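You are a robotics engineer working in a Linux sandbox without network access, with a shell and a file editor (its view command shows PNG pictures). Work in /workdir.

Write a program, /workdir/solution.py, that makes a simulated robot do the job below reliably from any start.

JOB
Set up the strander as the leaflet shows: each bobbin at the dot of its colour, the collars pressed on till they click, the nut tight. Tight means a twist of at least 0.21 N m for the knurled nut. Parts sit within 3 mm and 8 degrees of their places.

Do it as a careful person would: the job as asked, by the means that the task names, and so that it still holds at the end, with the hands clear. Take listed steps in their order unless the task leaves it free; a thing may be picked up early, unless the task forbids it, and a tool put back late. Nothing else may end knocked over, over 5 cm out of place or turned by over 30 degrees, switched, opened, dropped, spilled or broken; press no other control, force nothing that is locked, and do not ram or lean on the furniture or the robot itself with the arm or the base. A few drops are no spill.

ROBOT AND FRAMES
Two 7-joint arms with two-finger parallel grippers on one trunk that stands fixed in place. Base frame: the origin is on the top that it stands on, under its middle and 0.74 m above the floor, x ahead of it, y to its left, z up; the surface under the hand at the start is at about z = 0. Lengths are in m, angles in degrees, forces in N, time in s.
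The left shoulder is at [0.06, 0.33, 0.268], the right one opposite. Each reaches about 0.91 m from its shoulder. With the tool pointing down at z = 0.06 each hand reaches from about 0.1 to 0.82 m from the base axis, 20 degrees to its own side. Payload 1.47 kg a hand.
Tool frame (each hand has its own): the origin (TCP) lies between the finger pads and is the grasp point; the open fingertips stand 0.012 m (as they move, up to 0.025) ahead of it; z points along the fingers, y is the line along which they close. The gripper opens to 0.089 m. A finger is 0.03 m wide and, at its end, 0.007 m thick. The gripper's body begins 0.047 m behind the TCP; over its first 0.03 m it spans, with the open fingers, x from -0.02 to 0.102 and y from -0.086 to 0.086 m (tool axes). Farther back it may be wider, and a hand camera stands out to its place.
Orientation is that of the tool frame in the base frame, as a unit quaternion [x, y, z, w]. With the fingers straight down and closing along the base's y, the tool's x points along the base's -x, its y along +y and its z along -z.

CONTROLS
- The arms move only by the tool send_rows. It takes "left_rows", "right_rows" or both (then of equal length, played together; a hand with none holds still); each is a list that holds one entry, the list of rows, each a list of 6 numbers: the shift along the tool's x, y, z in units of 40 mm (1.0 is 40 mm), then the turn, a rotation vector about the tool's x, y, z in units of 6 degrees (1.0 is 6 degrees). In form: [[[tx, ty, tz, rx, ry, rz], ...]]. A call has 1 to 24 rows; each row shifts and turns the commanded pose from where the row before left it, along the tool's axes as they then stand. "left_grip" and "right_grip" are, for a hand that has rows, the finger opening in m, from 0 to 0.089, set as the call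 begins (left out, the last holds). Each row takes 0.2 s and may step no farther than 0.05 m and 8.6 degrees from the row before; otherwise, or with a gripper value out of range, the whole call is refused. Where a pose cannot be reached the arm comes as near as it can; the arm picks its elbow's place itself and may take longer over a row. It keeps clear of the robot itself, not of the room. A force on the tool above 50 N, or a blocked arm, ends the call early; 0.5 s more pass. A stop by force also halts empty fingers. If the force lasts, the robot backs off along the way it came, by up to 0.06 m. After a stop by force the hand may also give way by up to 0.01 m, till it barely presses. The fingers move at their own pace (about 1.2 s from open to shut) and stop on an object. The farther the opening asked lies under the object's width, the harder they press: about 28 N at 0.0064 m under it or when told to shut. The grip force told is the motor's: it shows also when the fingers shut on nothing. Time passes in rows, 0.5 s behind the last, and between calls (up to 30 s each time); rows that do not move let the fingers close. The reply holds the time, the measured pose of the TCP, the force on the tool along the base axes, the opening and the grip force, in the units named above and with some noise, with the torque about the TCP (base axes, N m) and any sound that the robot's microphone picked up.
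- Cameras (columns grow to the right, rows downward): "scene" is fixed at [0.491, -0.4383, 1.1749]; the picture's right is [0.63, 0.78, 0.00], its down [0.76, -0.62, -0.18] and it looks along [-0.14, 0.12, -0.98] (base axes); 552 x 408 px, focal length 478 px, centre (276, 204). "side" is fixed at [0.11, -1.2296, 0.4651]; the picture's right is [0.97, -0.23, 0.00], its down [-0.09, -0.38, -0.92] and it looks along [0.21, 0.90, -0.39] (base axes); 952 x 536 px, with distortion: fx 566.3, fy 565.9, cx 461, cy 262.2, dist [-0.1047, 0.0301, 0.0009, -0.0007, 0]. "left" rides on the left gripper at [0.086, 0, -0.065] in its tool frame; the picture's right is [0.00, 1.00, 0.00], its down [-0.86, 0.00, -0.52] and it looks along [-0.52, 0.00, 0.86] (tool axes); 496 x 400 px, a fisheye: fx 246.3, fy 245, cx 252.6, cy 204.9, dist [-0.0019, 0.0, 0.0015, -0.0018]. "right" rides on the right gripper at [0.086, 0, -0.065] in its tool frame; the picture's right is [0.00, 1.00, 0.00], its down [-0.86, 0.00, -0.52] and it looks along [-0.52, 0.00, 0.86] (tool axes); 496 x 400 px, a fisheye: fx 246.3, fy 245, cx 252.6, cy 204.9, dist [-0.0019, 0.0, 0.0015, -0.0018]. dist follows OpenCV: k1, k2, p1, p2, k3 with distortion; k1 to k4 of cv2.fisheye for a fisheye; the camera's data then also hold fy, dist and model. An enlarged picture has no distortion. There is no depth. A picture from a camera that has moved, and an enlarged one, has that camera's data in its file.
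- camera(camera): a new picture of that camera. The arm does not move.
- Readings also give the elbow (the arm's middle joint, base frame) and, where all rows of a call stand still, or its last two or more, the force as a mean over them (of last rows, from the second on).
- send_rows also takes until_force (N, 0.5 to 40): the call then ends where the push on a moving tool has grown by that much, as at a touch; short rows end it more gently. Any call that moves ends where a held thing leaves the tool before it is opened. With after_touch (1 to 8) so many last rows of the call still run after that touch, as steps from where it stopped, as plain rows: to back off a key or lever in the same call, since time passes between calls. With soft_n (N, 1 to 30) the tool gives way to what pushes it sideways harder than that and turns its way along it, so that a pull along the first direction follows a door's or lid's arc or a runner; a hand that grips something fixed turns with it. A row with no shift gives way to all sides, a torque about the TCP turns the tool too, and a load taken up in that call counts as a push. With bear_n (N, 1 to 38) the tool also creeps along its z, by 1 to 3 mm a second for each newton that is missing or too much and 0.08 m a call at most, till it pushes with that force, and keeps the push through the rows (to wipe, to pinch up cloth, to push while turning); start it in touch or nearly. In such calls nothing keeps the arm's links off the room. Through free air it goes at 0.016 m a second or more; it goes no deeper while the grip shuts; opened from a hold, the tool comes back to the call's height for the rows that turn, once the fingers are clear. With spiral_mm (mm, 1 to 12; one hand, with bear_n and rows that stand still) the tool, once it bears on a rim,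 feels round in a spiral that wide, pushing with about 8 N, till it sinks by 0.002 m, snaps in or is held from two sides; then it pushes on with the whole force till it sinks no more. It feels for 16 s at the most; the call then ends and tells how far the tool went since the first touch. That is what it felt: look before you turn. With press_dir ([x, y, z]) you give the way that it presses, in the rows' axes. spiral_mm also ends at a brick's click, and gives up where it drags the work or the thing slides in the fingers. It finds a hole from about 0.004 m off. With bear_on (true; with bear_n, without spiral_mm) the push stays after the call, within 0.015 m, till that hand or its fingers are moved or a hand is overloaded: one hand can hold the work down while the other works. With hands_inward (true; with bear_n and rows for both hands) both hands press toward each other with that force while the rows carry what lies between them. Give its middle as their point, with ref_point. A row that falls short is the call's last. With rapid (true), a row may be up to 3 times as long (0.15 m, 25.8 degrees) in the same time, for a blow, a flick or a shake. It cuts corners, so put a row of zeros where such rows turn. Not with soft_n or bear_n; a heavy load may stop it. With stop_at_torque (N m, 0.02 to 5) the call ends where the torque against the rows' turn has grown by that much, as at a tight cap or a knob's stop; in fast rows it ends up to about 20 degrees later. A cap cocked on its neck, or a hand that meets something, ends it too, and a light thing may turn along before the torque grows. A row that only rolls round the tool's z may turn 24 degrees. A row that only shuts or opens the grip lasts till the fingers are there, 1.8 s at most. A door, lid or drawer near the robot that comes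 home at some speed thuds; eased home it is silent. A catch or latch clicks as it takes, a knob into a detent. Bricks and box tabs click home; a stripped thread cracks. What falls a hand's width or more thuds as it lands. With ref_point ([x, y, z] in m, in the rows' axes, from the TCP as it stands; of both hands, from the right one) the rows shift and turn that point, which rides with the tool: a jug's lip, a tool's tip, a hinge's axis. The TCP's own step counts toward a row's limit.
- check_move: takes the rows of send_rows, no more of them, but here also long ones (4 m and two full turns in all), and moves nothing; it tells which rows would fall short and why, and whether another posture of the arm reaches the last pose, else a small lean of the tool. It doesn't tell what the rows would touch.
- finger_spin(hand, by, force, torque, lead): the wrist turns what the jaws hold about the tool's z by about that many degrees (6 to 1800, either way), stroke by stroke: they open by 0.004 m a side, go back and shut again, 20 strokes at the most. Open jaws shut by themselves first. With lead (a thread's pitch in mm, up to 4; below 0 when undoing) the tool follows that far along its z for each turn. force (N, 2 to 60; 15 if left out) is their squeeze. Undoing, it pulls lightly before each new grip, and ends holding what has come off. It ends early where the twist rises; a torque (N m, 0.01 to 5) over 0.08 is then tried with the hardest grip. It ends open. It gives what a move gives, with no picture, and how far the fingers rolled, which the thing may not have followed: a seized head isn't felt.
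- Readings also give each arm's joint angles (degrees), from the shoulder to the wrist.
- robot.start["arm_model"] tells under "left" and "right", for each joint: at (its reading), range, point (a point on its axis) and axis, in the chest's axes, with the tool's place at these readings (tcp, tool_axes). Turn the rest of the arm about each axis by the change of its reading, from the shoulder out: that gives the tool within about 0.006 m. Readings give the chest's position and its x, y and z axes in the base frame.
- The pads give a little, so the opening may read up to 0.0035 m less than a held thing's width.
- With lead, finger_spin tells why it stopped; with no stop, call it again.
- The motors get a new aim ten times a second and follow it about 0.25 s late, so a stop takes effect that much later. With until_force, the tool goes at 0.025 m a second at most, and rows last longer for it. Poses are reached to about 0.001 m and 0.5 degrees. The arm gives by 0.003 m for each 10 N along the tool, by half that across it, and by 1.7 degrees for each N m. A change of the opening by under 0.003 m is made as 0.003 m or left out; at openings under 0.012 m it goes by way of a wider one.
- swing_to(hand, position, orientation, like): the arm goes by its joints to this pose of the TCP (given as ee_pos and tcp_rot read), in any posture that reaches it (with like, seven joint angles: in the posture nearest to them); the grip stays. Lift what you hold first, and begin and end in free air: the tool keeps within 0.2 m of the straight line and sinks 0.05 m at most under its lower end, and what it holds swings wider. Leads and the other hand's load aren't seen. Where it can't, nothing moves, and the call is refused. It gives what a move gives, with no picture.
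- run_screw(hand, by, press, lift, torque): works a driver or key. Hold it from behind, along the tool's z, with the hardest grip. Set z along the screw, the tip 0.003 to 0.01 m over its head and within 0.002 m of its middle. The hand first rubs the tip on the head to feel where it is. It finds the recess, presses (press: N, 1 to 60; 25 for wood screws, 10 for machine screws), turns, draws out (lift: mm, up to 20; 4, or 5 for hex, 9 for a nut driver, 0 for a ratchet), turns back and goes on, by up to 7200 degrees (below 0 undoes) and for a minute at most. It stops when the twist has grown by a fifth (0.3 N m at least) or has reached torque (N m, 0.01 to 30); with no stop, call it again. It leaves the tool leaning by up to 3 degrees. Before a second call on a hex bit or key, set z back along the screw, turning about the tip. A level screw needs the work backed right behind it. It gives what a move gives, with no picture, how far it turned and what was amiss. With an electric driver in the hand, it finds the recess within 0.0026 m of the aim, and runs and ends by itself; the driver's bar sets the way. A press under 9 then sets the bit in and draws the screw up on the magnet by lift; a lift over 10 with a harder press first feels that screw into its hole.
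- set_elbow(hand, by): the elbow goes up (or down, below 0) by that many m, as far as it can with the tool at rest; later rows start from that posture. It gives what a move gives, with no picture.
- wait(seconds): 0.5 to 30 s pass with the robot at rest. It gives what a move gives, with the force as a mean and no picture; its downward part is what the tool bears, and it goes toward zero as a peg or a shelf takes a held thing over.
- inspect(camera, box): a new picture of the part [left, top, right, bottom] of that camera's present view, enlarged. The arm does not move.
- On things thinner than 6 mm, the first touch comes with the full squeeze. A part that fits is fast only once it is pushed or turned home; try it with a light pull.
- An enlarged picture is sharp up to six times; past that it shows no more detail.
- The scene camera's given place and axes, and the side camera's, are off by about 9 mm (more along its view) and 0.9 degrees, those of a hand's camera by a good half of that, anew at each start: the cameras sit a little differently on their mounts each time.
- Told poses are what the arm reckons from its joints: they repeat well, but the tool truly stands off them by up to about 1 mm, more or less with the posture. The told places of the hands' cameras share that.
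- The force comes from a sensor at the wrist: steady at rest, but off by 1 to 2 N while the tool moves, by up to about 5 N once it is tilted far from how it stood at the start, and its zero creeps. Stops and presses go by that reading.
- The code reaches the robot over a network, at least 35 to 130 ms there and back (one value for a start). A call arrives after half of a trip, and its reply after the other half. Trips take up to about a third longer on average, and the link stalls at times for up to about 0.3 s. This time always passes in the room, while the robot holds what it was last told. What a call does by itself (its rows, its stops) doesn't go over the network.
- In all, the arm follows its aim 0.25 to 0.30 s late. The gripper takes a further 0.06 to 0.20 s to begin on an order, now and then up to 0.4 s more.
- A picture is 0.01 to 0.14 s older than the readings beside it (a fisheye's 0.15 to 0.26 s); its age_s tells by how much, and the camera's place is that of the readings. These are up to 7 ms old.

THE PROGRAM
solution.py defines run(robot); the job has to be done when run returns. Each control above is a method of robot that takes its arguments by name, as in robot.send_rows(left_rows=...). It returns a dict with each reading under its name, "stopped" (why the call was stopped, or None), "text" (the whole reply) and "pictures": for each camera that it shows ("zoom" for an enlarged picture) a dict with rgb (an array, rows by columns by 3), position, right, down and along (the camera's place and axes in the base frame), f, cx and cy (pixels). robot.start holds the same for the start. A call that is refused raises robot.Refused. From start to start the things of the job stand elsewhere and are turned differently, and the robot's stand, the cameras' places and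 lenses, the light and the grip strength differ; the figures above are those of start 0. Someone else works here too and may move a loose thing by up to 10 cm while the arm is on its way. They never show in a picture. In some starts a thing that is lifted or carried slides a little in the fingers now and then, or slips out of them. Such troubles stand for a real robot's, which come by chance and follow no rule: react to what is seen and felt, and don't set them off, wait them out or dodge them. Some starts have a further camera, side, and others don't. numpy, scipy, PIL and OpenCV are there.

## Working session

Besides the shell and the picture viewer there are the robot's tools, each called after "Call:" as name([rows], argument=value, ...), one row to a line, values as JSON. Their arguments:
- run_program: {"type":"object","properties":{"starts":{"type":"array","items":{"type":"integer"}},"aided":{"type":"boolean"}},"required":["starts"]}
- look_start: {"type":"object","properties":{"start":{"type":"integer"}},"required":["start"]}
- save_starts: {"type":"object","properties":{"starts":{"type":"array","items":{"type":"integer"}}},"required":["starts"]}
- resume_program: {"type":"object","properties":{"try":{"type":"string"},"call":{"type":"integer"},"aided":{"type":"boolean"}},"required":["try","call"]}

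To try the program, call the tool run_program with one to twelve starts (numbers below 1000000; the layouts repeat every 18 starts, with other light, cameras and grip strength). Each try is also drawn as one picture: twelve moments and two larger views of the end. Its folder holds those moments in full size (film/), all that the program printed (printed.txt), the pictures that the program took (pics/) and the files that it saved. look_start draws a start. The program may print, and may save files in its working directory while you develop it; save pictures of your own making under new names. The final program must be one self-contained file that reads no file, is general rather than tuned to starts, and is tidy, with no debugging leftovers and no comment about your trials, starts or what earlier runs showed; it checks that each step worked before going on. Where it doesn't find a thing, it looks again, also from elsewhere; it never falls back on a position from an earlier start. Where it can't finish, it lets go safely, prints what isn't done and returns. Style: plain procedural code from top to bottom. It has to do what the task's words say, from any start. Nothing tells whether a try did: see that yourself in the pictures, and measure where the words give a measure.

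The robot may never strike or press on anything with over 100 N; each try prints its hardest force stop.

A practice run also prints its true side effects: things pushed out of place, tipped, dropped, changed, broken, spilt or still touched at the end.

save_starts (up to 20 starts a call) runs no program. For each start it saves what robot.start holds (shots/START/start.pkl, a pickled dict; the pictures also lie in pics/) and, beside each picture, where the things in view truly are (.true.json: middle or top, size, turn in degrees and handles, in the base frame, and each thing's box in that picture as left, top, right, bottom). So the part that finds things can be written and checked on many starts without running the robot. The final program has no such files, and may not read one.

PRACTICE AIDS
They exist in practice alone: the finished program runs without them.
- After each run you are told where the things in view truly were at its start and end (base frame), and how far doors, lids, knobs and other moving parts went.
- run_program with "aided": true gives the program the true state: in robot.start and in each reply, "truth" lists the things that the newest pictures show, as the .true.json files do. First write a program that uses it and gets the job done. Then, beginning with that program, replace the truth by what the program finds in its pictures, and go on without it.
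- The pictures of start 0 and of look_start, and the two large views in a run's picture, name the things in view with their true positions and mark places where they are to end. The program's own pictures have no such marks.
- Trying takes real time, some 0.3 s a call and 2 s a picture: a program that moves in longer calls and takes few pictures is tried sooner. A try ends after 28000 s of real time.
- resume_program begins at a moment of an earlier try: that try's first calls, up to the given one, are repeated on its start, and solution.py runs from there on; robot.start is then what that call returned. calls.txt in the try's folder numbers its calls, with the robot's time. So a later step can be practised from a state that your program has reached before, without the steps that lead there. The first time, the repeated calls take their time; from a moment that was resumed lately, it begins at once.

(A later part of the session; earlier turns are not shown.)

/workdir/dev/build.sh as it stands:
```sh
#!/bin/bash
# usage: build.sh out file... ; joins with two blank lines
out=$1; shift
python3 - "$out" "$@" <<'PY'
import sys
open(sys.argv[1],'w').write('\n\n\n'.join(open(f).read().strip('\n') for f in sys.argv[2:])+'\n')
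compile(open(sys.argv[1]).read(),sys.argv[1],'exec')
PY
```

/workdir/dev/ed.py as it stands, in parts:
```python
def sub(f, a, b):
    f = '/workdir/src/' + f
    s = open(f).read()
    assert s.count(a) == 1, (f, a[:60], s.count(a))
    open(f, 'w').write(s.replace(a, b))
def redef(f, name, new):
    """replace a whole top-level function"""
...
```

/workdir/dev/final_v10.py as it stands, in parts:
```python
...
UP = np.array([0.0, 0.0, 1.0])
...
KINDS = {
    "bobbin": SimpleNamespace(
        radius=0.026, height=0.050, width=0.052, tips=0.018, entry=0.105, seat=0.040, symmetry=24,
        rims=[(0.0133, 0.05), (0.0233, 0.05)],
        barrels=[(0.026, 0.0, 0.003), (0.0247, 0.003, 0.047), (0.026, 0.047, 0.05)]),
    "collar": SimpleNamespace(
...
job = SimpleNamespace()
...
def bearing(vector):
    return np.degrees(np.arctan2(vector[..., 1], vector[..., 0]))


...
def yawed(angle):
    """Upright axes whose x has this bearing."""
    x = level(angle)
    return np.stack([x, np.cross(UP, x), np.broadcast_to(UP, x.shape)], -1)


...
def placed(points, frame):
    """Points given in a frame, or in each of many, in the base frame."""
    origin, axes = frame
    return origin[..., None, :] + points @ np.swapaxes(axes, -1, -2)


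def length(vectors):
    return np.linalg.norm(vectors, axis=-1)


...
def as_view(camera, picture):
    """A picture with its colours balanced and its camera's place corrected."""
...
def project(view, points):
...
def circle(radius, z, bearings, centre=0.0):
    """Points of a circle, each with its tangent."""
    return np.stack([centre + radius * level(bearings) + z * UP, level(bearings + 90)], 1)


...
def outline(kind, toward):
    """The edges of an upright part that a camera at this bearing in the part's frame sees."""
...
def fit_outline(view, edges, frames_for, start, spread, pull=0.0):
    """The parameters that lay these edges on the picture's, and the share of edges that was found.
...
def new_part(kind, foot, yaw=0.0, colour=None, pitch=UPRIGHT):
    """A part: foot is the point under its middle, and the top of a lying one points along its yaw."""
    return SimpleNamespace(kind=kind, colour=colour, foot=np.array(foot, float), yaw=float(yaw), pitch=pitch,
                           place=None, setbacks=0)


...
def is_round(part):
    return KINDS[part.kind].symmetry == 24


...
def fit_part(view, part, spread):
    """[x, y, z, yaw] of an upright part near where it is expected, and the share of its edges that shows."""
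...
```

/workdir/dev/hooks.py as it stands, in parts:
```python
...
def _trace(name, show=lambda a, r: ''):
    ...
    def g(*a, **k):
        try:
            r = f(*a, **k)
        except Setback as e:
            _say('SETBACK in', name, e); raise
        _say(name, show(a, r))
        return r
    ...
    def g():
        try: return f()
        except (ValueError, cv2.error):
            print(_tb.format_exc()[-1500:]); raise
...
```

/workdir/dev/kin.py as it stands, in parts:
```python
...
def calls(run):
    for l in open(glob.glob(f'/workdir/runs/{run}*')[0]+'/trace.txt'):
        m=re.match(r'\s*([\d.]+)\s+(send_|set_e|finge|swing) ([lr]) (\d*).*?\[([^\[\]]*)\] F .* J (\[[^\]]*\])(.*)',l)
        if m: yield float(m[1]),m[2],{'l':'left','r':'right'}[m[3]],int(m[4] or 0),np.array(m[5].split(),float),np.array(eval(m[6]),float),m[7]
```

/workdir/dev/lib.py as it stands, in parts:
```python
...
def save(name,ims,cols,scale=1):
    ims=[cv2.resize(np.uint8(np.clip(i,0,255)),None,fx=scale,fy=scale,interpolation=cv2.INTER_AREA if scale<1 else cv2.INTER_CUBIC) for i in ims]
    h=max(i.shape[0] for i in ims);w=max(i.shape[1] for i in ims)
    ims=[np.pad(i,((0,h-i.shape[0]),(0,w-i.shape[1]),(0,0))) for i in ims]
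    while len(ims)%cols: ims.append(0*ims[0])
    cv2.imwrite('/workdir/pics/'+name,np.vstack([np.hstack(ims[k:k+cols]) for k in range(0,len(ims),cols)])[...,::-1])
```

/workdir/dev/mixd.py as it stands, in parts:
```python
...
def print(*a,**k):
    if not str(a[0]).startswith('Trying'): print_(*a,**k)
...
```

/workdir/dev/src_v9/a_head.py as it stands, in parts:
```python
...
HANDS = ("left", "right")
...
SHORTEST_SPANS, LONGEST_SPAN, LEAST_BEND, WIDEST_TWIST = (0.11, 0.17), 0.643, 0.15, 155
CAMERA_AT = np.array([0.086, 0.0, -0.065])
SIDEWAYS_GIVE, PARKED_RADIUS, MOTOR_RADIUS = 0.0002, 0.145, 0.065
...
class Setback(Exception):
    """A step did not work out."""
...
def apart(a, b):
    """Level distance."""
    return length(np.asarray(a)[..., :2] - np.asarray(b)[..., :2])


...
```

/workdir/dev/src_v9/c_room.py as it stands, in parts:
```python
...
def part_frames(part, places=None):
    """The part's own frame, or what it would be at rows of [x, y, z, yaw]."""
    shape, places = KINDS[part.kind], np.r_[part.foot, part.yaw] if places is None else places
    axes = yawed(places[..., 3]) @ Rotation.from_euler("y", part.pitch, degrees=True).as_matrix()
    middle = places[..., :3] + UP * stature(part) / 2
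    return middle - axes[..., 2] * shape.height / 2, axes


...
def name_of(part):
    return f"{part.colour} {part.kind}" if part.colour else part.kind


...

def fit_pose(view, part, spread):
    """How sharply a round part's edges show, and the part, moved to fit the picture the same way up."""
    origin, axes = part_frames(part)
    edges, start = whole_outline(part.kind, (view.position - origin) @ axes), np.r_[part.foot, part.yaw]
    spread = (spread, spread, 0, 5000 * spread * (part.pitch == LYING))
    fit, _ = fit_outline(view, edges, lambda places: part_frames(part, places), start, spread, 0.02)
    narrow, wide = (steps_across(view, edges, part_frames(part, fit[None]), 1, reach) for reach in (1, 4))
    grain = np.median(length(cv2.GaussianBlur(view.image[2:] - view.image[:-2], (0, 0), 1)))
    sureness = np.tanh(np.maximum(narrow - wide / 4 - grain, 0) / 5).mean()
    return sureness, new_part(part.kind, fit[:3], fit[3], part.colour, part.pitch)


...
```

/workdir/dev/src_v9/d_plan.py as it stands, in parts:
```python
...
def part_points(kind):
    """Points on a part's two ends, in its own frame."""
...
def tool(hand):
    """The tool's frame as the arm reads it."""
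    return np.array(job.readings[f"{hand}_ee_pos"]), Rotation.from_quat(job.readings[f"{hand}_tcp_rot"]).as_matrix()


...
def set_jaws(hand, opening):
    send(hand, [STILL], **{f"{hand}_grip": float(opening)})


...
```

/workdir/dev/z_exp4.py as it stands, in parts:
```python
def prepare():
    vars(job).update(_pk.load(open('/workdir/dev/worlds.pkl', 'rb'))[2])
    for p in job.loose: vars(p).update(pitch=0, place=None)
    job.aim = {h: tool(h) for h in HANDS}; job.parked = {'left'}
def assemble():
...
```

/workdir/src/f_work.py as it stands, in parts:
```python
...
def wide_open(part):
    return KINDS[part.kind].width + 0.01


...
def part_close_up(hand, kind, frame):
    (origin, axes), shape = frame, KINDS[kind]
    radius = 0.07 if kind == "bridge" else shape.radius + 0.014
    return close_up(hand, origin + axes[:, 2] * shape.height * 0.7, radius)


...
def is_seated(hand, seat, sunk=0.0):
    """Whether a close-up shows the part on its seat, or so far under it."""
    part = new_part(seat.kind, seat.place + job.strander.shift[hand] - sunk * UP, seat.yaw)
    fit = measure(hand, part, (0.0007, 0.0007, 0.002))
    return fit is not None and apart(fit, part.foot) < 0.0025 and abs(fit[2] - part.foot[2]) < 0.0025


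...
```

View /workdir/pics/s6005.png

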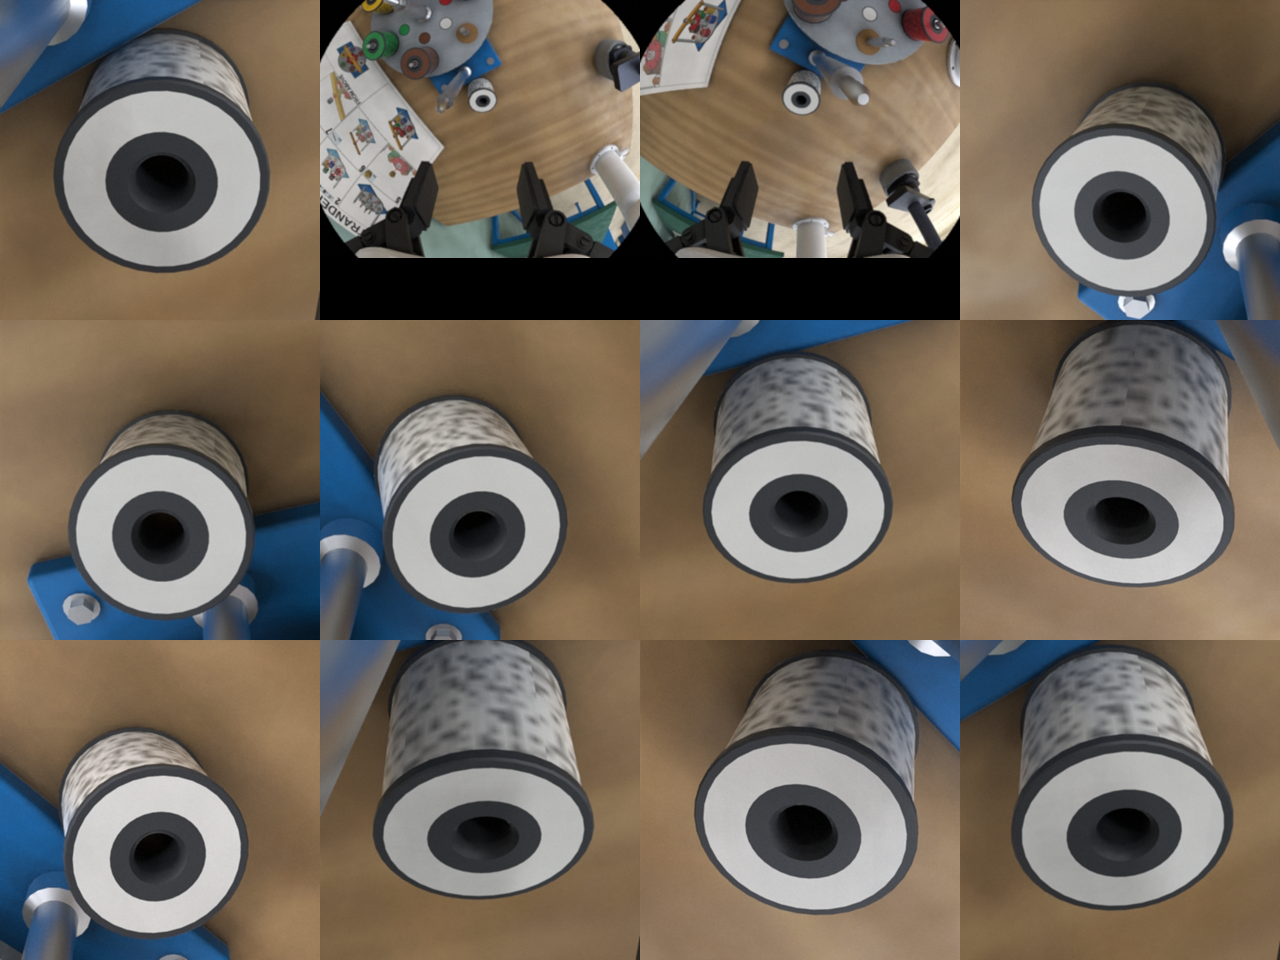

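```bash
cd /workdir; cat dev/ed.py; cat dev/dbg.sh; cat > dev/lean_t.py <<'E'
import sys,json,time,numpy as np
from PIL import Image
exec(open('/workdir/dev/final_v10.py').read())
job.gain={}; job.mount={}
def load(f):
    j=json.load(open(f+'.json')); j['rgb']=np.array(Image.open(f+'.png').convert('RGB')); return as_view('left',j)
def fit_leaning(view, part):
    shape = KINDS[part.kind]
    def frames_for(guesses):
        axes = Rotation.from_rotvec(np.cross(UP, guesses[:, 4:] @ np.eye(2, 3)), degrees=True).as_matrix() @ yawed(guesses[:, 3])
        top = guesses[:, :3] + np.outer(shape.radius * length(axes[:, :2, 2]) + shape.height * axes[:, 2, 2], UP)
        return top - shape.height * axes[..., 2], axes
    edges = outline(part.kind, bearing(view.position - part.foot) - part.yaw)
    spread = (0.003, 0.003, 0.001, 0 if is_round(part) else 2, 8, 8)
    fit, share = fit_outline(view, edges, frames_for, np.r_[part.foot, part.yaw, 0, 0], spread, 0.002)
    o,a=frames_for(fit[None])
    return fit, share, o[0], a[0], edges
d='/workdir/runs/053_start6005/pics/'
ims=[]
for n in (447,513,563,607,662,713,768,820,476,481,490,495):
    v=load(d+f'{n}_zoom')
    p=new_part('bobbin',(0.319,-0.055,0) if n!=447 else (0.316,-0.064,0),colour='white')
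    for _ in range(2):
        f,s=fit_part(v,p,(0.003,0.003,0)); p.foot=f[:3]
    t=time.time(); g,sh,o,a,e=fit_leaning(v,p)
    print(n,'upright',f.round(4),round(s,2),'lean',g.round(4),round(sh,2),'mid',(o+0.025*a[:,2]).round(4),round(time.time()-t,2))
    im=np.uint8(v.image).copy()
    for q in project(v,placed(e[:,0],(o,a))): cv2.circle(im,tuple(int(x) for x in q),2,(0,255,0),-1)
    ims.append(cv2.resize(im,(320,320)))
Image.fromarray(np.vstack([np.hstack(ims[i:i+4]) for i in (0,4,8)])).save('/workdir/pics/lean.png')
E
python3 dev/lean_t.py
```

```text
def sub(f, a, b):
    f = '/workdir/src/' + f
    s = open(f).read()
    assert s.count(a) == 1, (f, a[:60], s.count(a))
    open(f, 'w').write(s.replace(a, b))
def redef(f, name, new):
    """replace a whole top-level function"""
    import re
    f = '/workdir/src/' + f
    s = open(f).read()
    m = re.search(r'^def %s\(.*?(?=\n\n\n|\n*\Z)' % name, s, re.S | re.M)
    assert m, name
    s = s[:m.start()] + new.strip('\n') + s[m.end():]
    open(f, 'w').write(s.replace('\n\n\n\n\n\n', '\n\n\n'))
#!/bin/bash
cd /workdir && dev/build.sh solution.py src/*.py dev/hooks.py && wc -l solution.py
447 upright [ 0.3224 -0.0638  0.      0.    ] 0.35 lean [ 0.3209 -0.0655  0.0031  0.     -1.2059 -2.3339] 1.0 mid [ 0.3214 -0.0644  0.0292] 0.2
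513 upright [ 0.3197 -0.0567  0.      0.    ] 0.43 lean [ 3.21900e-01 -5.99000e-02  3.20000e-03  0.00000e+00  1.50120e+00
  1.28731e+01] 0.76 mid [ 0.3213 -0.0654  0.0334] 0.18
563 upright [ 0.3246 -0.0506  0.      0.    ] 0.37 lean [ 3.22900e-01 -5.42000e-02  2.60000e-03  0.00000e+00 -4.11200e-01
  1.14362e+01] 0.87 mid [ 0.3231 -0.0592  0.0323] 0.18
607 upright [ 0.3196 -0.0459  0.      0.    ] 0.36 lean [ 3.21900e-01 -5.24000e-02  4.30000e-03  0.00000e+00  1.64940e+00
  1.31453e+01] 0.82 mid [ 0.3212 -0.0581  0.0346] 0.15
662 upright [ 0.3182 -0.0554  0.      0.    ] 0.3 lean [ 3.21500e-01 -6.03000e-02  4.40000e-03  0.00000e+00  1.14820e+00
  1.23485e+01] 0.82 mid [ 0.321  -0.0657  0.0344] 0.17
713 upright [ 0.3195 -0.046   0.      0.    ] 0.35 lean [ 3.21100e-01 -5.11000e-02  2.60000e-03  0.00000e+00  1.24810e+00
  1.16932e+01] 0.9 mid [ 0.3206 -0.0562  0.0324] 0.17
768 upright [ 0.3198 -0.0552  0.      0.    ] 0.43 lean [ 3.22700e-01 -5.94000e-02  6.40000e-03  0.00000e+00  1.38370e+00
  1.25353e+01] 0.92 mid [ 0.3221 -0.0648  0.0364] 0.16
820 upright [ 0.3243 -0.051   0.      0.    ] 0.45 lean [ 3.22800e-01 -5.56000e-02  3.70000e-03  0.00000e+00 -8.94300e-01
  1.14322e+01] 0.98 mid [ 0.3232 -0.0606  0.0334] 0.17
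476 upright [ 0.3118 -0.0541  0.      0.    ] 0.36 lean [ 3.15000e-01 -5.20000e-02  3.70000e-03  0.00000e+00  2.33150e+00
  1.57322e+01] 1.0 mid [ 0.3139 -0.0588  0.0349] 0.16
481 upright [ 0.3128 -0.0569  0.      0.    ] 0.3 lean [ 3.139e-01 -5.390e-02  4.000e-03  0.000e+00  9.510e-01  1.657e+01] 1.0 mid [ 0.3135 -0.061   0.0354] 0.19
490 upright [ 0.3232 -0.065   0.      0.    ] 0.37 lean [ 3.16300e-01 -5.87000e-02  3.50000e-03  0.00000e+00 -2.70260e+00
  1.48455e+01] 1.0 mid [ 0.3175 -0.0651  0.0344] 0.18
495 upright [ 0.3238 -0.0514  0.      0.    ] 0.48 lean [ 3.22800e-01 -5.45000e-02  3.30000e-03  0.00000e+00 -4.39600e-01
  1.11506e+01] 1.0 mid [ 0.323  -0.0594  0.0329] 0.18
```

```bash
cd /workdir; sed -n 1,120p src/d_plan.py; grep -n "measure" src/*.py dev/hooks.py dev/mock.py; cat dev/hooks.py | head -90
```

```text
# ---------------------------------------------------------------- room for the hands

def other(hand):
    return HANDS[1 - HANDS.index(hand)]


def raised(stances, rise):
    return stances + (0, 0, rise, 0, 0)


def fingertip(opening):
    """How far the fingertips stand ahead of the TCP."""
    return np.sqrt(0.056 ** 2 - (opening / 2 - 0.009) ** 2) - 0.031


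def hand_points(opening):
    """Points that fill the fingers, their links, the gripper's body and its camera, in the tool frame."""
    tip, half = fingertip(opening), opening / 2
    boxes = [((-0.015, 0.015), (half, half + 0.007), (tip - 0.012, tip)),
             ((-0.015, 0.015), (half, half + 0.013), (tip - 0.04, tip - 0.012)),
             ((-0.012, 0.012), (half, half + 0.017), (tip - 0.055, tip - 0.04)),
             ((-0.008, 0.008), (half, 0.052 + 0.39 * opening), (-0.1, -0.028 - 0.3 * opening)),
             ((-0.022, 0.03), (0, 0.051), (-0.08, -0.046)), ((-0.037, 0.037), (0, 0.051), (-0.15, -0.08)),
             ((-0.057, -0.033), (0, 0.017), (-0.118, -0.082)), ((0.037, 0.075), (0, 0.006), (-0.125, -0.088)),
             ((0.075, 0.105), (0, 0.014), (-0.098, -0.064))]
    points = np.concatenate([grid(*[np.linspace(low, high, int((high - low) / 0.014) + 2) for low, high in box])
                             for box in boxes])
    return np.r_[points, points * (1, -1, 1)]


def part_points(kind):
    """Points on a part's two ends, in its own frame."""
    points = grid([0.5, 1], np.arange(0, 360, 20))
    points = KINDS[kind].radius * points[:, :1] * level(points[:, 1])
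    if kind == "bridge":
        points = np.r_[points, grid(np.linspace(-1, 1, 21) * BRIDGE_HALF_LENGTH, [-0.012, 0.012], [0])]
    return np.r_[points, points + KINDS[kind].height * UP]


def arm_shape(hand, stances):
    """The arm with its elbow up: how far it spans, how its wrist is bent and twisted, and points round its links.

    The elbow's motor stands out to the arm's own side, and may swing farther out where the arm is drawn in.
    """
    position, axes = frame_of(stances)
    shoulder, pointing = job.shoulder[hand], axes[..., 2]
    flange = position - TOOL_LENGTH * pointing
    forearm = flange - shoulder
    for _ in range(2):
        wrist = flange - WRIST_OFFSET * square_to(pointing, forearm)
        span = length(wrist - shoulder)[..., None]
        outward, along = (wrist - shoulder) / span, (UPPER_ARM ** 2 + span ** 2 - FOREARM ** 2) / (2 * span)
        upward = square_to(outward, UP)
        elbow = shoulder + along * outward + np.sqrt(np.maximum(UPPER_ARM ** 2 - along ** 2, 0)) * upward
        hinge = np.cross(upward, outward)
        forearm = wrist - elbow + FOREARM_KINK * np.cross(hinge, wrist - elbow)
    bent = np.cross(forearm, pointing) / length(forearm)[..., None]
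    centres = np.stack([elbow, (elbow + wrist) / 2, wrist, flange, flange + 0.07 * pointing], -2)
    points = centres[..., None, :] + 0.045 * np.r_[level(np.arange(0, 360, 45)), [-UP]]
    ahead = ((elbow - shoulder) * np.cross(hinge, UP)).sum(-1, keepdims=True)
    motor = elbow + np.sign(shoulder[1]) * hinge * np.interp(ahead, (0.05, 0.15), (0.115, 0.07))
    off_wall = (job.wall[0][0] - motor[..., :2]) @ level(job.wall_yaw)[:2] - MOTOR_RADIUS
    return SimpleNamespace(
        span=span[..., 0], elbow=elbow, off_wall=off_wall, points=points.reshape(*span.shape[:-1], 45, 3),
        bend=(bent * hinge).sum(-1) + 0.3 * length(np.cross(bent, hinge)), lean=stances[..., 4],
        twist=wrap(stances[..., 3] - bearing(flange - shoulder)))


def arm_room(arm):
    """How far the arm is from its limits, a straight wrist and the wall: under 0 it won't do, over 1 it is at ease."""
    shortest = np.interp(np.abs(arm.lean), (10, 40), SHORTEST_SPANS)
    return np.min([(arm.span - shortest) / 0.05, (LONGEST_SPAN - arm.span) / 0.03,
                   (arm.bend - LEAST_BEND) / 0.2, arm.off_wall / 0.02], axis=0)


def cells_of(points):
    return np.int32(np.round(points[..., :2] / MAP_STEP)) + MAP_CELLS // 2


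def height_maps(hand, without=None):
    """The tops of all that this hand could hit, with things widened by each of the margins."""
    bodies = fixed_bodies() + [job.wall, column(job.shoulder[hand], OVERHANG_RADIUS, SHOULDER_Z),
                               column(job.shoulder[other(hand)], PARKED_RADIUS, 2.0)]
    bodies += [body for part in job.loose if part is not without for body in part_bodies(part)]
    maps = []
    for margin in MARGINS:
        heights = np.zeros((MAP_CELLS, MAP_CELLS), np.float32)
        for plan, top in sorted(bodies, key=lambda body: body[1]):
            cv2.fillConvexPoly(heights, cells_of(plan), float(top))
            cv2.polylines(heights, [cells_of(plan)], True, float(top), round(2 * margin / MAP_STEP))
        maps.append(heights)
    return maps


def overlap(heights, points):
    """How far the deepest of these points lies under the map."""
    cells = np.clip(cells_of(points), 0, MAP_CELLS - 1)
    return (heights[cells[..., 1], cells[..., 0]] - points[..., 2]).max(-1)


def stance_costs(hand, stances, prices, opening, rise, maps):
    """These prices plus how awkward each stance is, with a way straight up from it; infinite where it won't do."""
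    costs = prices + np.zeros(len(stances))
    for snagged, place in job.snags:
        costs += 3 * (snagged == hand) * (apart(stances, place) < 0.06)
    for height in (0, rise):
        hopeful = np.flatnonzero(np.isfinite(costs))
        arm = arm_shape(hand, raised(stances[hopeful], height))
        room, twisted = arm_room(arm), np.abs(arm.twist) / WIDEST_TWIST
        costs[hopeful] += 0.3 * twisted ** 4 + 1.5 * np.clip(1 - room, 0, 1) ** 2
        costs[hopeful[(room < 0) | (twisted > 1) | (overlap(maps[-1], arm.points) > 0)]] = np.inf
    tight = np.flatnonzero(np.isfinite(costs))
    points = placed(hand_points(opening), frame_of(stances[tight]))
    for heights, price in zip(maps[::-1], (0.7, 3.0, np.inf)):
        touching = overlap(heights, points) > -0.001
        tight, points = tight[touching], points[touching]
        costs[tight] += price
    return costs


src/a_head.py:3:The hand cameras are calibrated on the strander's dots. Parts are found by colour and measured by
src/f_work.py:175:def measure(hand, part, spread):
src/f_work.py:210:    fit = measure(hand, part, (0.002, 0.002, 0))
src/f_work.py:385:    fit = measure(hand, part, (0.0007, 0.0007, 0.002))
dev/hooks.py:51:_trace('measure', lambda a, r: (name_of(a[1]), None if r is None else ((r[:3] - a[1].foot) * 1000).round(1), None if r is None else round(r[3], 1), _L.get('fit', [0, 0])[1]))
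dev/mock.py:50:def measure(hand,part,spread): return np.r_[part.foot,part.yaw]


# ================================================================ practice hooks (never in the final file)
import pickle as _pk, time as _tm, traceback as _tb
_L = {'views': [], 'truth': {}}
_t0 = _tm.time()
def _say(*a):
    with open('trace.txt', 'a') as f: print('%6.1f' % job.readings.get('time_s', 0), *a, file=f)
np.set_printoptions(precision=4, suppress=True, linewidth=200)
_call = call
def call(control, **k):
    r = _call(control, **k)
    if 'pictures' in r and r['pictures']:
        cam = k.get('camera')
        _L['views'].append(dict(camera=cam, picture=list(r['pictures'].values())[0], truth=r.get('truth'), mount=dict(job.mount), gain=job.gain,
            tool=tool(cam) if cam in HANDS else None, jaws=jaws(cam) if cam in HANDS else None, by=[f.name for f in _tb.extract_stack()[-6:-1]],
            state=_pk.dumps({n: getattr(job, n, None) for n in ('strander', 'leaflet', 'wall_yaw', 'seated', 'loose')})))
        _say('  picture', len(_L['views']) - 1, control, cam)
    elif control != 'wait':
        h = k.get('hand') or ('left' if 'left_rows' in k else 'right')
        extra = [l[:150] for l in r['text'].split('\n') if l and not l.startswith(('left_', 'right_', 'chest', 'time_s', 'right joints', 'left joints', 'truth', 'hardest', 'stops so'))]
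        _say('  ', control[:5], h[0], len(k[h + '_rows'][0]) if h + '_rows' in k else '', {a: (np.round(b, 3).tolist()) for a, b in k.items() if 'rows' not in a and a != 'hand'} or '', stance_of(tool(h)), 'F', r[h + '_ft_force'], 'w', jaws(h),
             'J', np.round(r[h + '_joint angles']).astype(int).tolist(), extra or '')
    return r
_in_reach = in_reach
def in_reach(hand, stances):
    ok = _in_reach(hand, stances)
    if not ok:
        marks = np.unique(np.linspace(0, len(stances) - 2, 20).astype(int))
        rows = rows_along(job.aim[hand], [*stances[marks], stances[-1]], 1.0, 180)
        t = job.robot.check_move(**{f"{hand}_rows": [rows]})["text"]
        _say('NOT IN REACH', hand, stances[-1], len(rows), t[t.find('(row'):][:90].replace('\n', ' '))
    return ok
def _trace(name, show=lambda a, r: ''):
    f = globals().get(name)
    if f is None: return
    def g(*a, **k):
        try:
            r = f(*a, **k)
        except Setback as e:
            _say('SETBACK in', name, e); raise
        _say(name, show(a, r))
        return r
    globals()[name] = g
_trace('calibrate', lambda a, r: (a[0], job.strander.centre, job.strander.yaw, job.strander.shift[a[0]], job.mount[a[0]][:3] * 1000, np.degrees(job.mount[a[0]][3:]), len(job.dots)))
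_trace('dots_in', lambda a, r: [d[0] for d in r])
_trace('fit_pose', lambda a, r: '%.2f' % r[0]) if 0 else 0
_trace('park', lambda a, r: a[0])
_trace('look_at', lambda a, r: (a[0], len(job.loose)))
_trace('plan', lambda a, r: (name_of(r[0]), r[0].foot, r[1], 'cost %.1f' % r[2].min(), grips_for(r[0])[0][r[2].argmin()][3:], 'to', r[3].foot))
_trace('measure', lambda a, r: (name_of(a[1]), None if r is None else ((r[:3] - a[1].foot) * 1000).round(1), None if r is None else round(r[3], 1), _L.get('fit', [0, 0])[1]))
def _true_held():
    h = job.held; p, ax = tool(h.hand); own = ax @ tool_axes(h.grip[3], h.grip[4]).T
    mid = p - own @ h.grip[:3] + own[:, 2] * KINDS[h.part.kind].height / 2
    T = [t for t in (_L['views'][-1]['truth'] or []) if h.part.kind in t['name'] and length(t['centre'] - mid) < 0.03]
    return [('true-believed (tool)', (((t['centre'] - mid) @ ax) * 1000).round(1), t['tilt']) for t in T]
_trace('check_grip', lambda a, r: (name_of(job.held.part), (_L['fit'][0] * ([1000] * (len(_L['fit'][0]) - 2) + [1, 1])).round(1), _L['fit'][1], _true_held()))
_trace('press_home')
_trace('tighten')
_trace('slide_out')
import os as _os
_mount, _n = mount, [0]
def mount(seat):
    _n[0] += 1
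    _pk.dump({k: v for k, v in vars(job).items() if k not in ('robot', 'overviews', 'readings', 'mishaps')} | {'t': job.readings['time_s']}, open('state%02d.pkl' % _n[0], 'wb'))
    _say('---- state', _n[0], name_of(seat))
    return _mount(seat)
_prepare = prepare
def prepare():
    if job.readings['time_s'] < 1:
        return _prepare()
    vars(job).update(_pk.load(open('/workdir/dev/resume.pkl', 'rb')))

_trace('lower', lambda a, r: '%.1f mm' % (r * 1000))
_trace('mount', lambda a, r: '==== DONE ' + name_of(a[0]))
_trace('take', lambda a, r: (name_of(a[1]), job.held.grip))
_trace('recover')
def _truth_of(part):
    return [(t['name'][:12], np.round(t['centre'], 3).tolist(), t['tilt']) for t in (_L['views'][-1]['truth'] or []) if part.kind in t['name'] and apart(t['centre'], part.foot) < 0.03]
_trace('plan_righting', lambda a, r: (name_of(r[0]), r[0].foot, r[0].pitch, round(r[0].yaw), r[1], 'cost %.1f' % r[2].min(), grips_for(r[0])[0][r[2].argmin()][3:], 'to', r[3] and (r[3].foot, r[3].pitch, r[3].yaw)))
_trace('pose_in', lambda a, r: (name_of(a[1]), 'sure %.2f' % r[0], r[1].foot, r[1].pitch, round(r[1].yaw), 'TRUE', _truth_of(a[1])))
_trace('strays_in', lambda a, r: (name_of(a[2]), [s.foot.round(3).tolist() for s in r]))
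_trace('is_seated', lambda a, r: (name_of(a[1]), r))
_trace('set_down', lambda a, r: (name_of(a[0]), a[0].pitch))
_trace('find', lambda a, r: (name_of(r), r.foot, r.pitch))
_fit_pose = fit_pose
def fit_pose(*a):
    r = _fit_pose(*a); _L['fit'] = (None, round(float(r[0]), 2)); return r
_fit = fit_outline
def fit_outline(view, edges, frames_for, start, spread, pull=0.0):
```

```bash
cd /workdir; python3 - <<'E'
exec(open('dev/ed.py').read())
sub('c_room.py','''def fit_pose(view, part, spread):''','''def fit_leaning(view, part, yaw):
    """The same, at the height of a grip, for a part with one edge up on something; and how far its top overhangs."""
    shape, points = KINDS[part.kind], part_points(part.kind)

    def frames_for(guesses):
        tipped = Rotation.from_rotvec(guesses[:, 4:] @ np.eye(2, 3), degrees=True).as_matrix()
        turned = tipped @ yawed(guesses[:, 3])
        lowest = np.outer((turned[:, 2] @ points.T).min(1), UP)
        return guesses[:, :3] - lowest - turned[..., 2] * (1, 1, 0) * (shape.tips + shape.height) / 2, turned

    edges = outline(part.kind, bearing(view.position - part.foot) - yaw)
    spread = (0.003, 0.003, 0.001, 0 if is_round(part) else 2, *[3 if part.kind == "bridge" else 8] * 2)
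    fit, share = fit_outline(view, edges, frames_for, np.r_[part.foot, yaw, 0, 0], spread, 0.002)
    (origin,), (axes,) = frames_for(fit[None])
    return np.r_[fit[:2], origin[2], fit[3]], share, shape.height * length(axes[:2, 2])


def fit_pose(view, part, spread):''')
redef('f_work.py','measure','''
def measure(hand, part):
    """[x, y, z, yaw] of a listed part from a close-up, and how far its top overhangs if it leans."""
    view, overhang = part_close_up(hand, part.kind, part_frames(part)), 0.0
    if part.pitch:
        sureness, seen = fit_pose(view, part, 0.0006)
        fit, found = np.r_[seen.foot, seen.yaw], sureness > 0.25
    else:
        fit, share = fit_part(view, part, (0.002, 0.002, 0))
        leaning = fit_leaning(view, part, fit[3])
        if leaning[1] > max(share + 0.15, 0.7) and leaning[0][2] > part.foot[2] + 0.002:
            fit, share, overhang = leaning
        found = share > 0.6
    if not found or apart(fit, part.foot) > 0.006 + overhang:
        raise Setback(f"the {name_of(part)} is not where it was")
    return fit, overhang
''')
sub('f_work.py','''    fit = measure(hand, part, (0.002, 0.002, 0))
    if fit is None or apart(fit, part.foot) > 0.006:
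        raise Setback(f"the {name_of(part)} is not where it was")
''','''    fit, overhang = measure(hand, part)
    if overhang:
        set_jaws(hand, min(wide_open(part) + overhang, WIDEST_OPENING))
''')
sub('f_work.py','''    fit = measure(hand, part, (0.0007, 0.0007, 0.002))
    return fit is not None and apart''','''    fit, share = fit_part(part_close_up(hand, part.kind, part_frames(part)), part, (0.0007, 0.0007, 0.002))
    return share > 0.6 and apart''')
sub('a_head.py','''CAMERA_AT = np.array([0.086, 0.0, -0.065])''','''CAMERA_AT, WIDEST_OPENING = np.array([0.086, 0.0, -0.065]), 0.089''')
s=open('dev/hooks.py').read()
import re
s=re.sub(r"_trace\('measure'.*\n", "_trace('measure', lambda a, r: (name_of(a[1]), ((r[0][:3] - a[1].foot) * 1000).round(1), round(r[0][3], 1), 'overhang', round(r[1], 4)))\n_trace('fit_leaning', lambda a, r: (name_of(a[1]), r[0], round(r[1], 2), round(r[2], 4)))\n_trace('fit_part', lambda a, r: (name_of(a[1]), r[0], round(r[1], 2)))\n", s)
open('dev/hooks.py','w').write(s)
s=open('dev/mock.py').read().replace("def measure(hand,part,spread): return np.r_[part.foot,part.yaw]","def measure(hand,part): return np.r_[part.foot,part.yaw], 0.0\ndef is_seated(*a): return True")
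open('dev/mock.py','w').write(s)
E
dev/build.sh dev/cand.py src/*.py; ls -la runs/04[4-7]*/log.pkl runs/03[2-8]*/log.pkl 2>/dev/null | awk '{print $5,$9}' | head -50; tail -25 dev/hooks.py; cat dev/res.sh
```

```text
72273160 runs/032_start123/log.pkl
62356689 runs/033_start112/log.pkl
57146533 runs/033_start115/log.pkl
62061693 runs/033_start123/log.pkl
82462836 runs/033_start217/log.pkl
70232894 runs/033_start219/log.pkl
64150139 runs/033_start222/log.pkl
67294428 runs/033_start224/log.pkl
64436116 runs/033_start225/log.pkl
81587600 runs/033_start226/log.pkl
85870415 runs/033_start227/log.pkl
64753735 runs/033_start229/log.pkl
60863847 runs/033_start230/log.pkl
7507329 runs/034_start115/log.pkl
4177778 runs/035_start227/log.pkl
12171606 runs/036_start115/log.pkl
23886959 runs/037_start115/log.pkl
14135661 runs/038_start115/log.pkl
19266835 runs/044_start112/log.pkl
84992925 runs/045_start115/log.pkl
62503242 runs/045_start219/log.pkl
67122482 runs/045_start301/log.pkl
61906069 runs/045_start302/log.pkl
297968261 runs/045_start303/log.pkl
63698495 runs/045_start304/log.pkl
64303323 runs/045_start305/log.pkl
69519625 runs/045_start306/log.pkl
65042834 runs/045_start307/log.pkl
59073398 runs/045_start308/log.pkl
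63845085 runs/045_start310/log.pkl
67865787 runs/045_start311/log.pkl
62351760 runs/046_start303/log.pkl
65644145 runs/046_start313/log.pkl
59816711 runs/046_start317/log.pkl
64151301 runs/046_start321/log.pkl
64303885 runs/046_start324/log.pkl
59084174 runs/046_start327/log.pkl
66673552 runs/046_start330/log.pkl
64443502 runs/046_start332/log.pkl
62218514 runs/046_start334/log.pkl
72513923 runs/046_start336/log.pkl
66965539 runs/046_start338/log.pkl
61607939 runs/046_start340/log.pkl
62210792 runs/047_start361/log.pkl
62499290 runs/047_start362/log.pkl
63845980 runs/047_start364/log.pkl
60571798 runs/047_start365/log.pkl
65190054 runs/047_start367/log.pkl
61467591 runs/047_start368/log.pkl
74289957 runs/047_start369/log.pkl
def fit_outline(view, edges, frames_for, start, spread, pull=0.0):
    r = _fit(view, edges, frames_for, start, spread, pull)
    _L['fit'] = (r[0], round(r[1], 2))
    if _L['views'] and view.fisheye is None:
        _L['views'][-1]['overlay'] = project(view, placed(edges[:, 0], frames_for(r[0][None])))[0]
        _L['views'][-1]['held'] = _pk.dumps(job.held)
    return r
_run = run
def run(robot):
    if robot.start['time_s'] > 1:
        robot.start.update(_pk.load(open('/workdir/shots/0/start.pkl', 'rb')) | {k: v for k, v in robot.start.items()})
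    try:
        _run(robot)
    except Exception:
        print(_tb.format_exc()[-1500:])
    finally:
        _pk.dump(_L, open('log.pkl', 'wb'))
        print('real %.0f s, robot %.0f s' % (_tm.time() - _t0, job.readings.get('time_s', 0)))
def _loud(f):
    def g():
        try: return f()
        except (ValueError, cv2.error):
            print(_tb.format_exc()[-1500:]); raise
    return g
prepare, assemble = _loud(prepare), _loud(assemble)
#!/bin/bash
# res.sh RUN N : prepare resume from state N; prints try and call
d=$(ls -d /workdir/runs/$1*); cp $d/state$(printf %02d $2).pkl /workdir/dev/resume.pkl
python3 - $d <<'PY'
import pickle,sys
t=pickle.load(open('/workdir/dev/resume.pkl','rb'))['t']
L=[l.split() for l in open(sys.argv[1]+'/calls.txt') if l[0].isdigit()]
c=[l for l in L if abs(float(l[1])-t)<0.051 and l[3]!='check_move']
print(sys.argv[1].split('/')[-1],t,c)
PY
```

```bash
cd /workdir; cat > dev/lean_reg.py <<'E'
import sys,glob,pickle,numpy as np
from multiprocessing import Pool
exec(open('/workdir/dev/cand.py').read())
cv2.setNumThreads(1)
def one(f):
    L=pickle.load(open(f,'rb')); out=[]
    for i,v in enumerate(L['views']):
        if 'measure' not in v['by'] or 'take' not in v['by']: continue
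        job.gain,job.mount=v['gain'],v['mount']
        st=pickle.loads(v['state']); view=as_view(v['camera'],v['picture'])
        mid=np.array(view.image.shape[1::-1])/2
        parts=[p for p in st['loose']]
        if not parts: continue
        d=[length(project(view,p.foot+UP*KINDS[p.kind].height*.7)-mid) if ((p.foot-view.position)@view.axes[:,2])>0 else 1e9 for p in parts]
        p=parts[int(np.argmin(d))]
        if p.pitch: continue
        fit,share=fit_part(view,p,(0.002,0.002,0)); le=fit_leaning(view,p,fit[3])
        ch=le[1]>max(share+0.15,0.7) and le[0][2]>p.foot[2]+0.002
        out.append((f,i,name_of(p),share,apart(fit,p.foot),le[1],le[0][2]-p.foot[2],le[2],apart(le[0],p.foot),ch))
    return out
if __name__=='__main__':
    fs=sorted(glob.glob('/workdir/runs/04[5-7]*/log.pkl')+glob.glob('/workdir/runs/033*/log.pkl'))
    with Pool(4) as P: R=sum(P.map(one,fs),[])
    print(len(R),'views; chosen',sum(r[-1] for r in R))
    for r in R:
        if r[-1] or r[3]<0.7: print(r[0][14:-8],r[1],r[2],'share %.2f off %.4f | lean %.2f z %.4f over %.4f off %.4f'%r[3:9],r[9])
    for k in KINDS:
        s=[r for r in R if r[2].endswith(k) and r[3]>=0.7]
        print(k,len(s),'share pct',np.percentile([r[3] for r in s],[0,5,50]).round(2),'lean z pct',np.percentile([r[6] for r in s],[0,50,95,100]).round(4))
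E
nproc; time timeout 560 python3 dev/lean_reg.py
```

```text
2
795 views; chosen 1
033_start112 33 brown bobbin share 0.07 off 0.0058 | lean 0.07 z 0.0022 over 0.0046 off 0.0075 False
033_start222 21 blue bobbin share 0.18 off 0.0054 | lean 0.28 z 0.0078 over 0.0150 off 0.0094 False
033_start225 21 blue bobbin share 0.11 off 0.0071 | lean 0.23 z 0.0145 over 0.0274 off 0.0036 False
045_start219 37 white bobbin share 0.08 off 0.0076 | lean 0.31 z 0.0241 over 0.0389 off 0.0258 False
045_start301 25 yellow bobbin share 0.02 off 0.0052 | lean 0.05 z 0.0084 over 0.0152 off 0.0097 False
045_start303 26 yellow bobbin share 0.81 off 0.0012 | lean 0.96 z 0.0021 over 0.0032 off 0.0009 True
045_start305 31 green bobbin share 0.00 off 0.0044 | lean 0.04 z 0.0062 over 0.0123 off 0.0042 False
045_start306 17 red bobbin share 0.15 off 0.0047 | lean 0.34 z 0.0148 over 0.0262 off 0.0095 False
046_start332 45 collar share 0.00 off 0.0076 | lean 0.00 z 0.0009 over 0.0014 off 0.0022 False
046_start336 17 red bobbin share 0.19 off 0.0075 | lean 0.33 z 0.0094 over 0.0165 off 0.0195 False
047_start362 17 red bobbin share 0.10 off 0.0054 | lean 0.27 z 0.0110 over 0.0232 off 0.0101 False
047_start374 80 die share 0.51 off 0.0012 | lean 0.54 z -0.0013 over 0.0007 off 0.0021 False
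bobbin 311 share pct [0.81 0.97 1.  ] lean z pct [-0.0009  0.0003  0.0007  0.0021]
collar 290 share pct [0.77 0.87 0.95] lean z pct [-0.0015 -0.0006  0.0001  0.0004]
plate 47 share pct [0.99 1.   1.  ] lean z pct [-0.0012 -0.0005 -0.0003  0.0002]
nut 46 share pct [0.77 0.84 0.95] lean z pct [-0.003  -0.0013 -0.0007 -0.0006]
bridge 46 share pct [1. 1. 1.] lean z pct [-0.001  -0.0004  0.      0.0003]
die 44 share pct [0.7  0.82 0.94] lean z pct [-0.001   0.0002  0.0007  0.0008]
real	2m37.397s
user	4m52.692s
sys	0m11.590s
```

```bash
cd /workdir; dev/dbg.sh
```

```text
1947 solution.py
```

Call:
run_program(starts=[6005], aided=true)

```text
start 6005: the program ran to its end; ended at 1390 s after 946 calls; force stops 0; side effects: none; picture: runs/054_start6005/film.png
truly, at the start (base frame, m): red core bobbin middle [0.421, -0.109, 0.025], turned 103.0 degrees; blue core bobbin middle [0.189, 0.035, 0.025], turned 75.0 degrees; yellow core bobbin middle [0.402, 0.025, 0.025], turned 111.0 degrees; green core bobbin middle [0.338, 0.118, 0.025], turned 165.0 degrees; brown core bobbin middle [0.256, 0.15, 0.025], turned -152.0 degrees; white core bobbin middle [0.316, -0.064, 0.025], turned 167.0 degrees; lay plate middle [0.529, -0.53, 0.009], turned 77.0 degrees; die bridge middle [0.061, -0.591, 0.008], turned -102.0 degrees; closing die middle [0.422, -0.389, 0.011], turned 135.0 degrees; locking collar middle [0.2, -0.382, 0.008], turned 11.0 degrees; locking collar middle [0.338, -0.543, 0.008], turned -155.0 degrees; locking collar middle [0.216, -0.476, 0.008], turned -163.0 degrees; locking collar middle [0.304, -0.471, 0.008], turned -72.0 degrees; locking collar middle [0.365, -0.427, 0.008], turned -137.0 degrees; locking collar middle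 [0.311, -0.595, 0.008], turned -99.0 degrees; knurled nut middle [0.429, -0.576, 0.011], turned 180.0 degrees
truly, at the end (base frame, m): red core bobbin middle [0.237, -0.25, 0.065], turned 88.0 degrees; blue core bobbin middle [0.281, -0.326, 0.065], turned 86.0 degrees; yellow core bobbin middle [0.369, -0.326, 0.065], turned 112.0 degrees; green core bobbin middle [0.413, -0.25, 0.065], turned -154.0 degrees; brown core bobbin middle [0.369, -0.174, 0.065], turned -152.0 degrees; white core bobbin middle [0.281, -0.174, 0.065], turned -88.0 degrees; lay plate middle [0.325, -0.25, 0.134], turned 90.0 degrees; die bridge middle [0.325, -0.251, 0.193], turned -90.0 degrees; closing die middle [0.325, -0.251, 0.203], turned 136.0 degrees; locking collar middle [0.413, -0.25, 0.099], turned 11.0 degrees; locking collar middle [0.237, -0.25, 0.099], turned -152.0 degrees; locking collar middle [0.369, -0.326, 0.099], turned -178.0 degrees; locking collar middle [0.281, -0.326, 0.099], turned -87.0 degrees; locking collar middle [0.369, -0.174, 0.099], turned -121.0 degrees; locking collar middle [0.281, -0.174, 0.099], turned -70.0 degrees; knurled nut middle [0.325, -0.25, 0.153], turned 162.0 degrees
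Trying again: the yellow bobbin is not where it was.
Trying again: the right hand was stopped in row 2 (right hand): the held thing left the tool; the commanded pose is now the measured one.
Trying again: the right hand was stopped in row 6 (right hand): the held thing left the tool; the commanded pose is now the measured one.
The strander is set up.
real 1311 s, robot 1390 s
```

```bash
cd /workdir; grep -n -- "---- state" runs/054_start6005/trace.txt | head -14; python3 - <<'E'
import glob,os
L=[l.split() for l in open('/workdir/runs/053_start6005/calls.txt') if l[0].isdigit()]
P=sorted([os.path.basename(f)[:-4] for f in glob.glob('/workdir/runs/053_start6005/pics/*.png') if not os.path.basename(f).startswith('000')],key=lambda s:int(s.split('_')[0]))
C=[l for l in L if l[3] in('camera','inspect')]
print(len(P),len(C))
for p,c in zip(P,C):
    if 430<int(p.split('_')[0])<500: print(p,c)
E
```

```text
100: 150.1 ---- state 1 red bobbin
152: 218.3 ---- state 2 blue bobbin
233: 308.3 ---- state 3 yellow bobbin
255: 321.6 ---- state 4 yellow bobbin
317: 386.7 ---- state 5 green bobbin
355: 416.8 ---- state 6 green bobbin
405: 465.7 ---- state 7 brown bobbin
458: 530.5 ---- state 8 white bobbin
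501: 571.0 ---- state 9 green bobbin
578: 685.9 ---- state 10 collar
648: 768.6 ---- state 11 collar
711: 825.1 ---- state 12 collar
771: 874.5 ---- state 13 collar
831: 930.0 ---- state 14 collar
105 105
441_left ['395', '567.4', 's', 'camera']
447_zoom ['401', '572.9', 's', 'inspect']
459_left ['413', '586.1', 's', 'camera']
465_zoom ['419', '591.8', 's', 'inspect']
471_left ['424', '597.3', 's', 'camera']
476_zoom ['429', '603.9', 's', 'inspect']
481_zoom ['434', '611.7', 's', 'inspect']
490_zoom ['442', '629.2', 's', 'inspect']
495_zoom ['447', '639.0', 's', 'inspect']
```

```bash
cd /workdir; python3 - <<'E'
import pickle,copy,numpy as np
S=pickle.load(open('runs/054_start6005/state10.pkl','rb'))
w=[p for p in S['seated'] if p.colour=='white'][0]
S['seated']=[p for p in S['seated'] if p is not w]
w.setbacks=1; w.foot=w.place.copy()
S['steps']=[[w]]
l=copy.deepcopy(w); l.place=None; l.setbacks=0; l.foot=np.array([0.318,-0.058,0.0])
S['loose'].append(l); S['parked']=set(); S['held']=None
print([(p.kind,p.colour) for p in S['seated']],len(S['loose']))
pickle.dump(S,open('dev/resume.pkl','wb'))
s=open('dev/hooks.py').read()
if 'job.aim = {h: tool(h)' not in s:
    s=s.replace("    vars(job).update(_pk.load(open('/workdir/dev/resume.pkl', 'rb')))\n","    vars(job).update(_pk.load(open('/workdir/dev/resume.pkl', 'rb')))\n    job.aim = {h: tool(h) for h in HANDS}\n")
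    open('dev/hooks.py','w').write(s)
E
dev/dbg.sh
```

```text
[('bobbin', 'red'), ('bobbin', 'blue'), ('bobbin', 'yellow'), ('bobbin', 'brown'), ('bobbin', 'green')] 11
1948 solution.py
```

Call:
resume_program(try="053_start6005", call=424, aided=true)

```text
start 6005: the program ran to its end; ended at 783 s after 121 calls; force stops 0; side effects: none; picture: runs/055_start6005/film.png
truly, at the start (base frame, m): red core bobbin middle [0.421, -0.109, 0.025], turned 103.0 degrees; blue core bobbin middle [0.189, 0.035, 0.025], turned 75.0 degrees; yellow core bobbin middle [0.402, 0.025, 0.025], turned 111.0 degrees; green core bobbin middle [0.338, 0.118, 0.025], turned 165.0 degrees; brown core bobbin middle [0.256, 0.15, 0.025], turned -152.0 degrees; white core bobbin middle [0.316, -0.064, 0.025], turned 167.0 degrees; lay plate middle [0.529, -0.53, 0.009], turned 77.0 degrees; die bridge middle [0.061, -0.591, 0.008], turned -102.0 degrees; closing die middle [0.422, -0.389, 0.011], turned 135.0 degrees; locking collar middle [0.2, -0.382, 0.008], turned 11.0 degrees; locking collar middle [0.338, -0.543, 0.008], turned -155.0 degrees; locking collar middle [0.216, -0.476, 0.008], turned -163.0 degrees; locking collar middle [0.304, -0.471, 0.008], turned -72.0 degrees; locking collar middle [0.365, -0.427, 0.008], turned -137.0 degrees; locking collar middle [0.311, -0.595, 0.008], turned -99.0 degrees; knurled nut middle [0.429, -0.576, 0.011], turned 180.0 degrees
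truly, at the end (base frame, m): red core bobbin middle [0.237, -0.25, 0.065], turned 88.0 degrees; blue core bobbin middle [0.281, -0.326, 0.065], turned 90.0 degrees; yellow core bobbin middle [0.368, -0.326, 0.065], turned 110.0 degrees; green core bobbin middle [0.413, -0.25, 0.065], turned 166.0 degrees; brown core bobbin middle [0.369, -0.174, 0.065], turned -143.0 degrees; white core bobbin middle [0.282, -0.174, 0.065], turned -173.0 degrees; lay plate middle [0.529, -0.53, 0.009], turned 77.0 degrees; die bridge middle [0.061, -0.591, 0.008], turned -102.0 degrees; closing die middle [0.422, -0.389, 0.011], turned 135.0 degrees; locking collar middle [0.2, -0.382, 0.008], turned 11.0 degrees; locking collar middle [0.338, -0.543, 0.008], turned -155.0 degrees; locking collar middle [0.216, -0.476, 0.008], turned -163.0 degrees; locking collar middle [0.304, -0.471, 0.008], turned -72.0 degrees; locking collar middle [0.365, -0.427, 0.008], turned -137.0 degrees; locking collar middle [0.311, -0.595, 0.008], turned -99.0 degrees; knurled nut middle [0.429, -0.576, 0.011], turned 180.0 degrees
Trying again: the left hand was stopped in row 2 (left hand): the held thing left the tool; the commanded pose is now the measured one.
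The strander is set up.
real 532 s, robot 783 s
```

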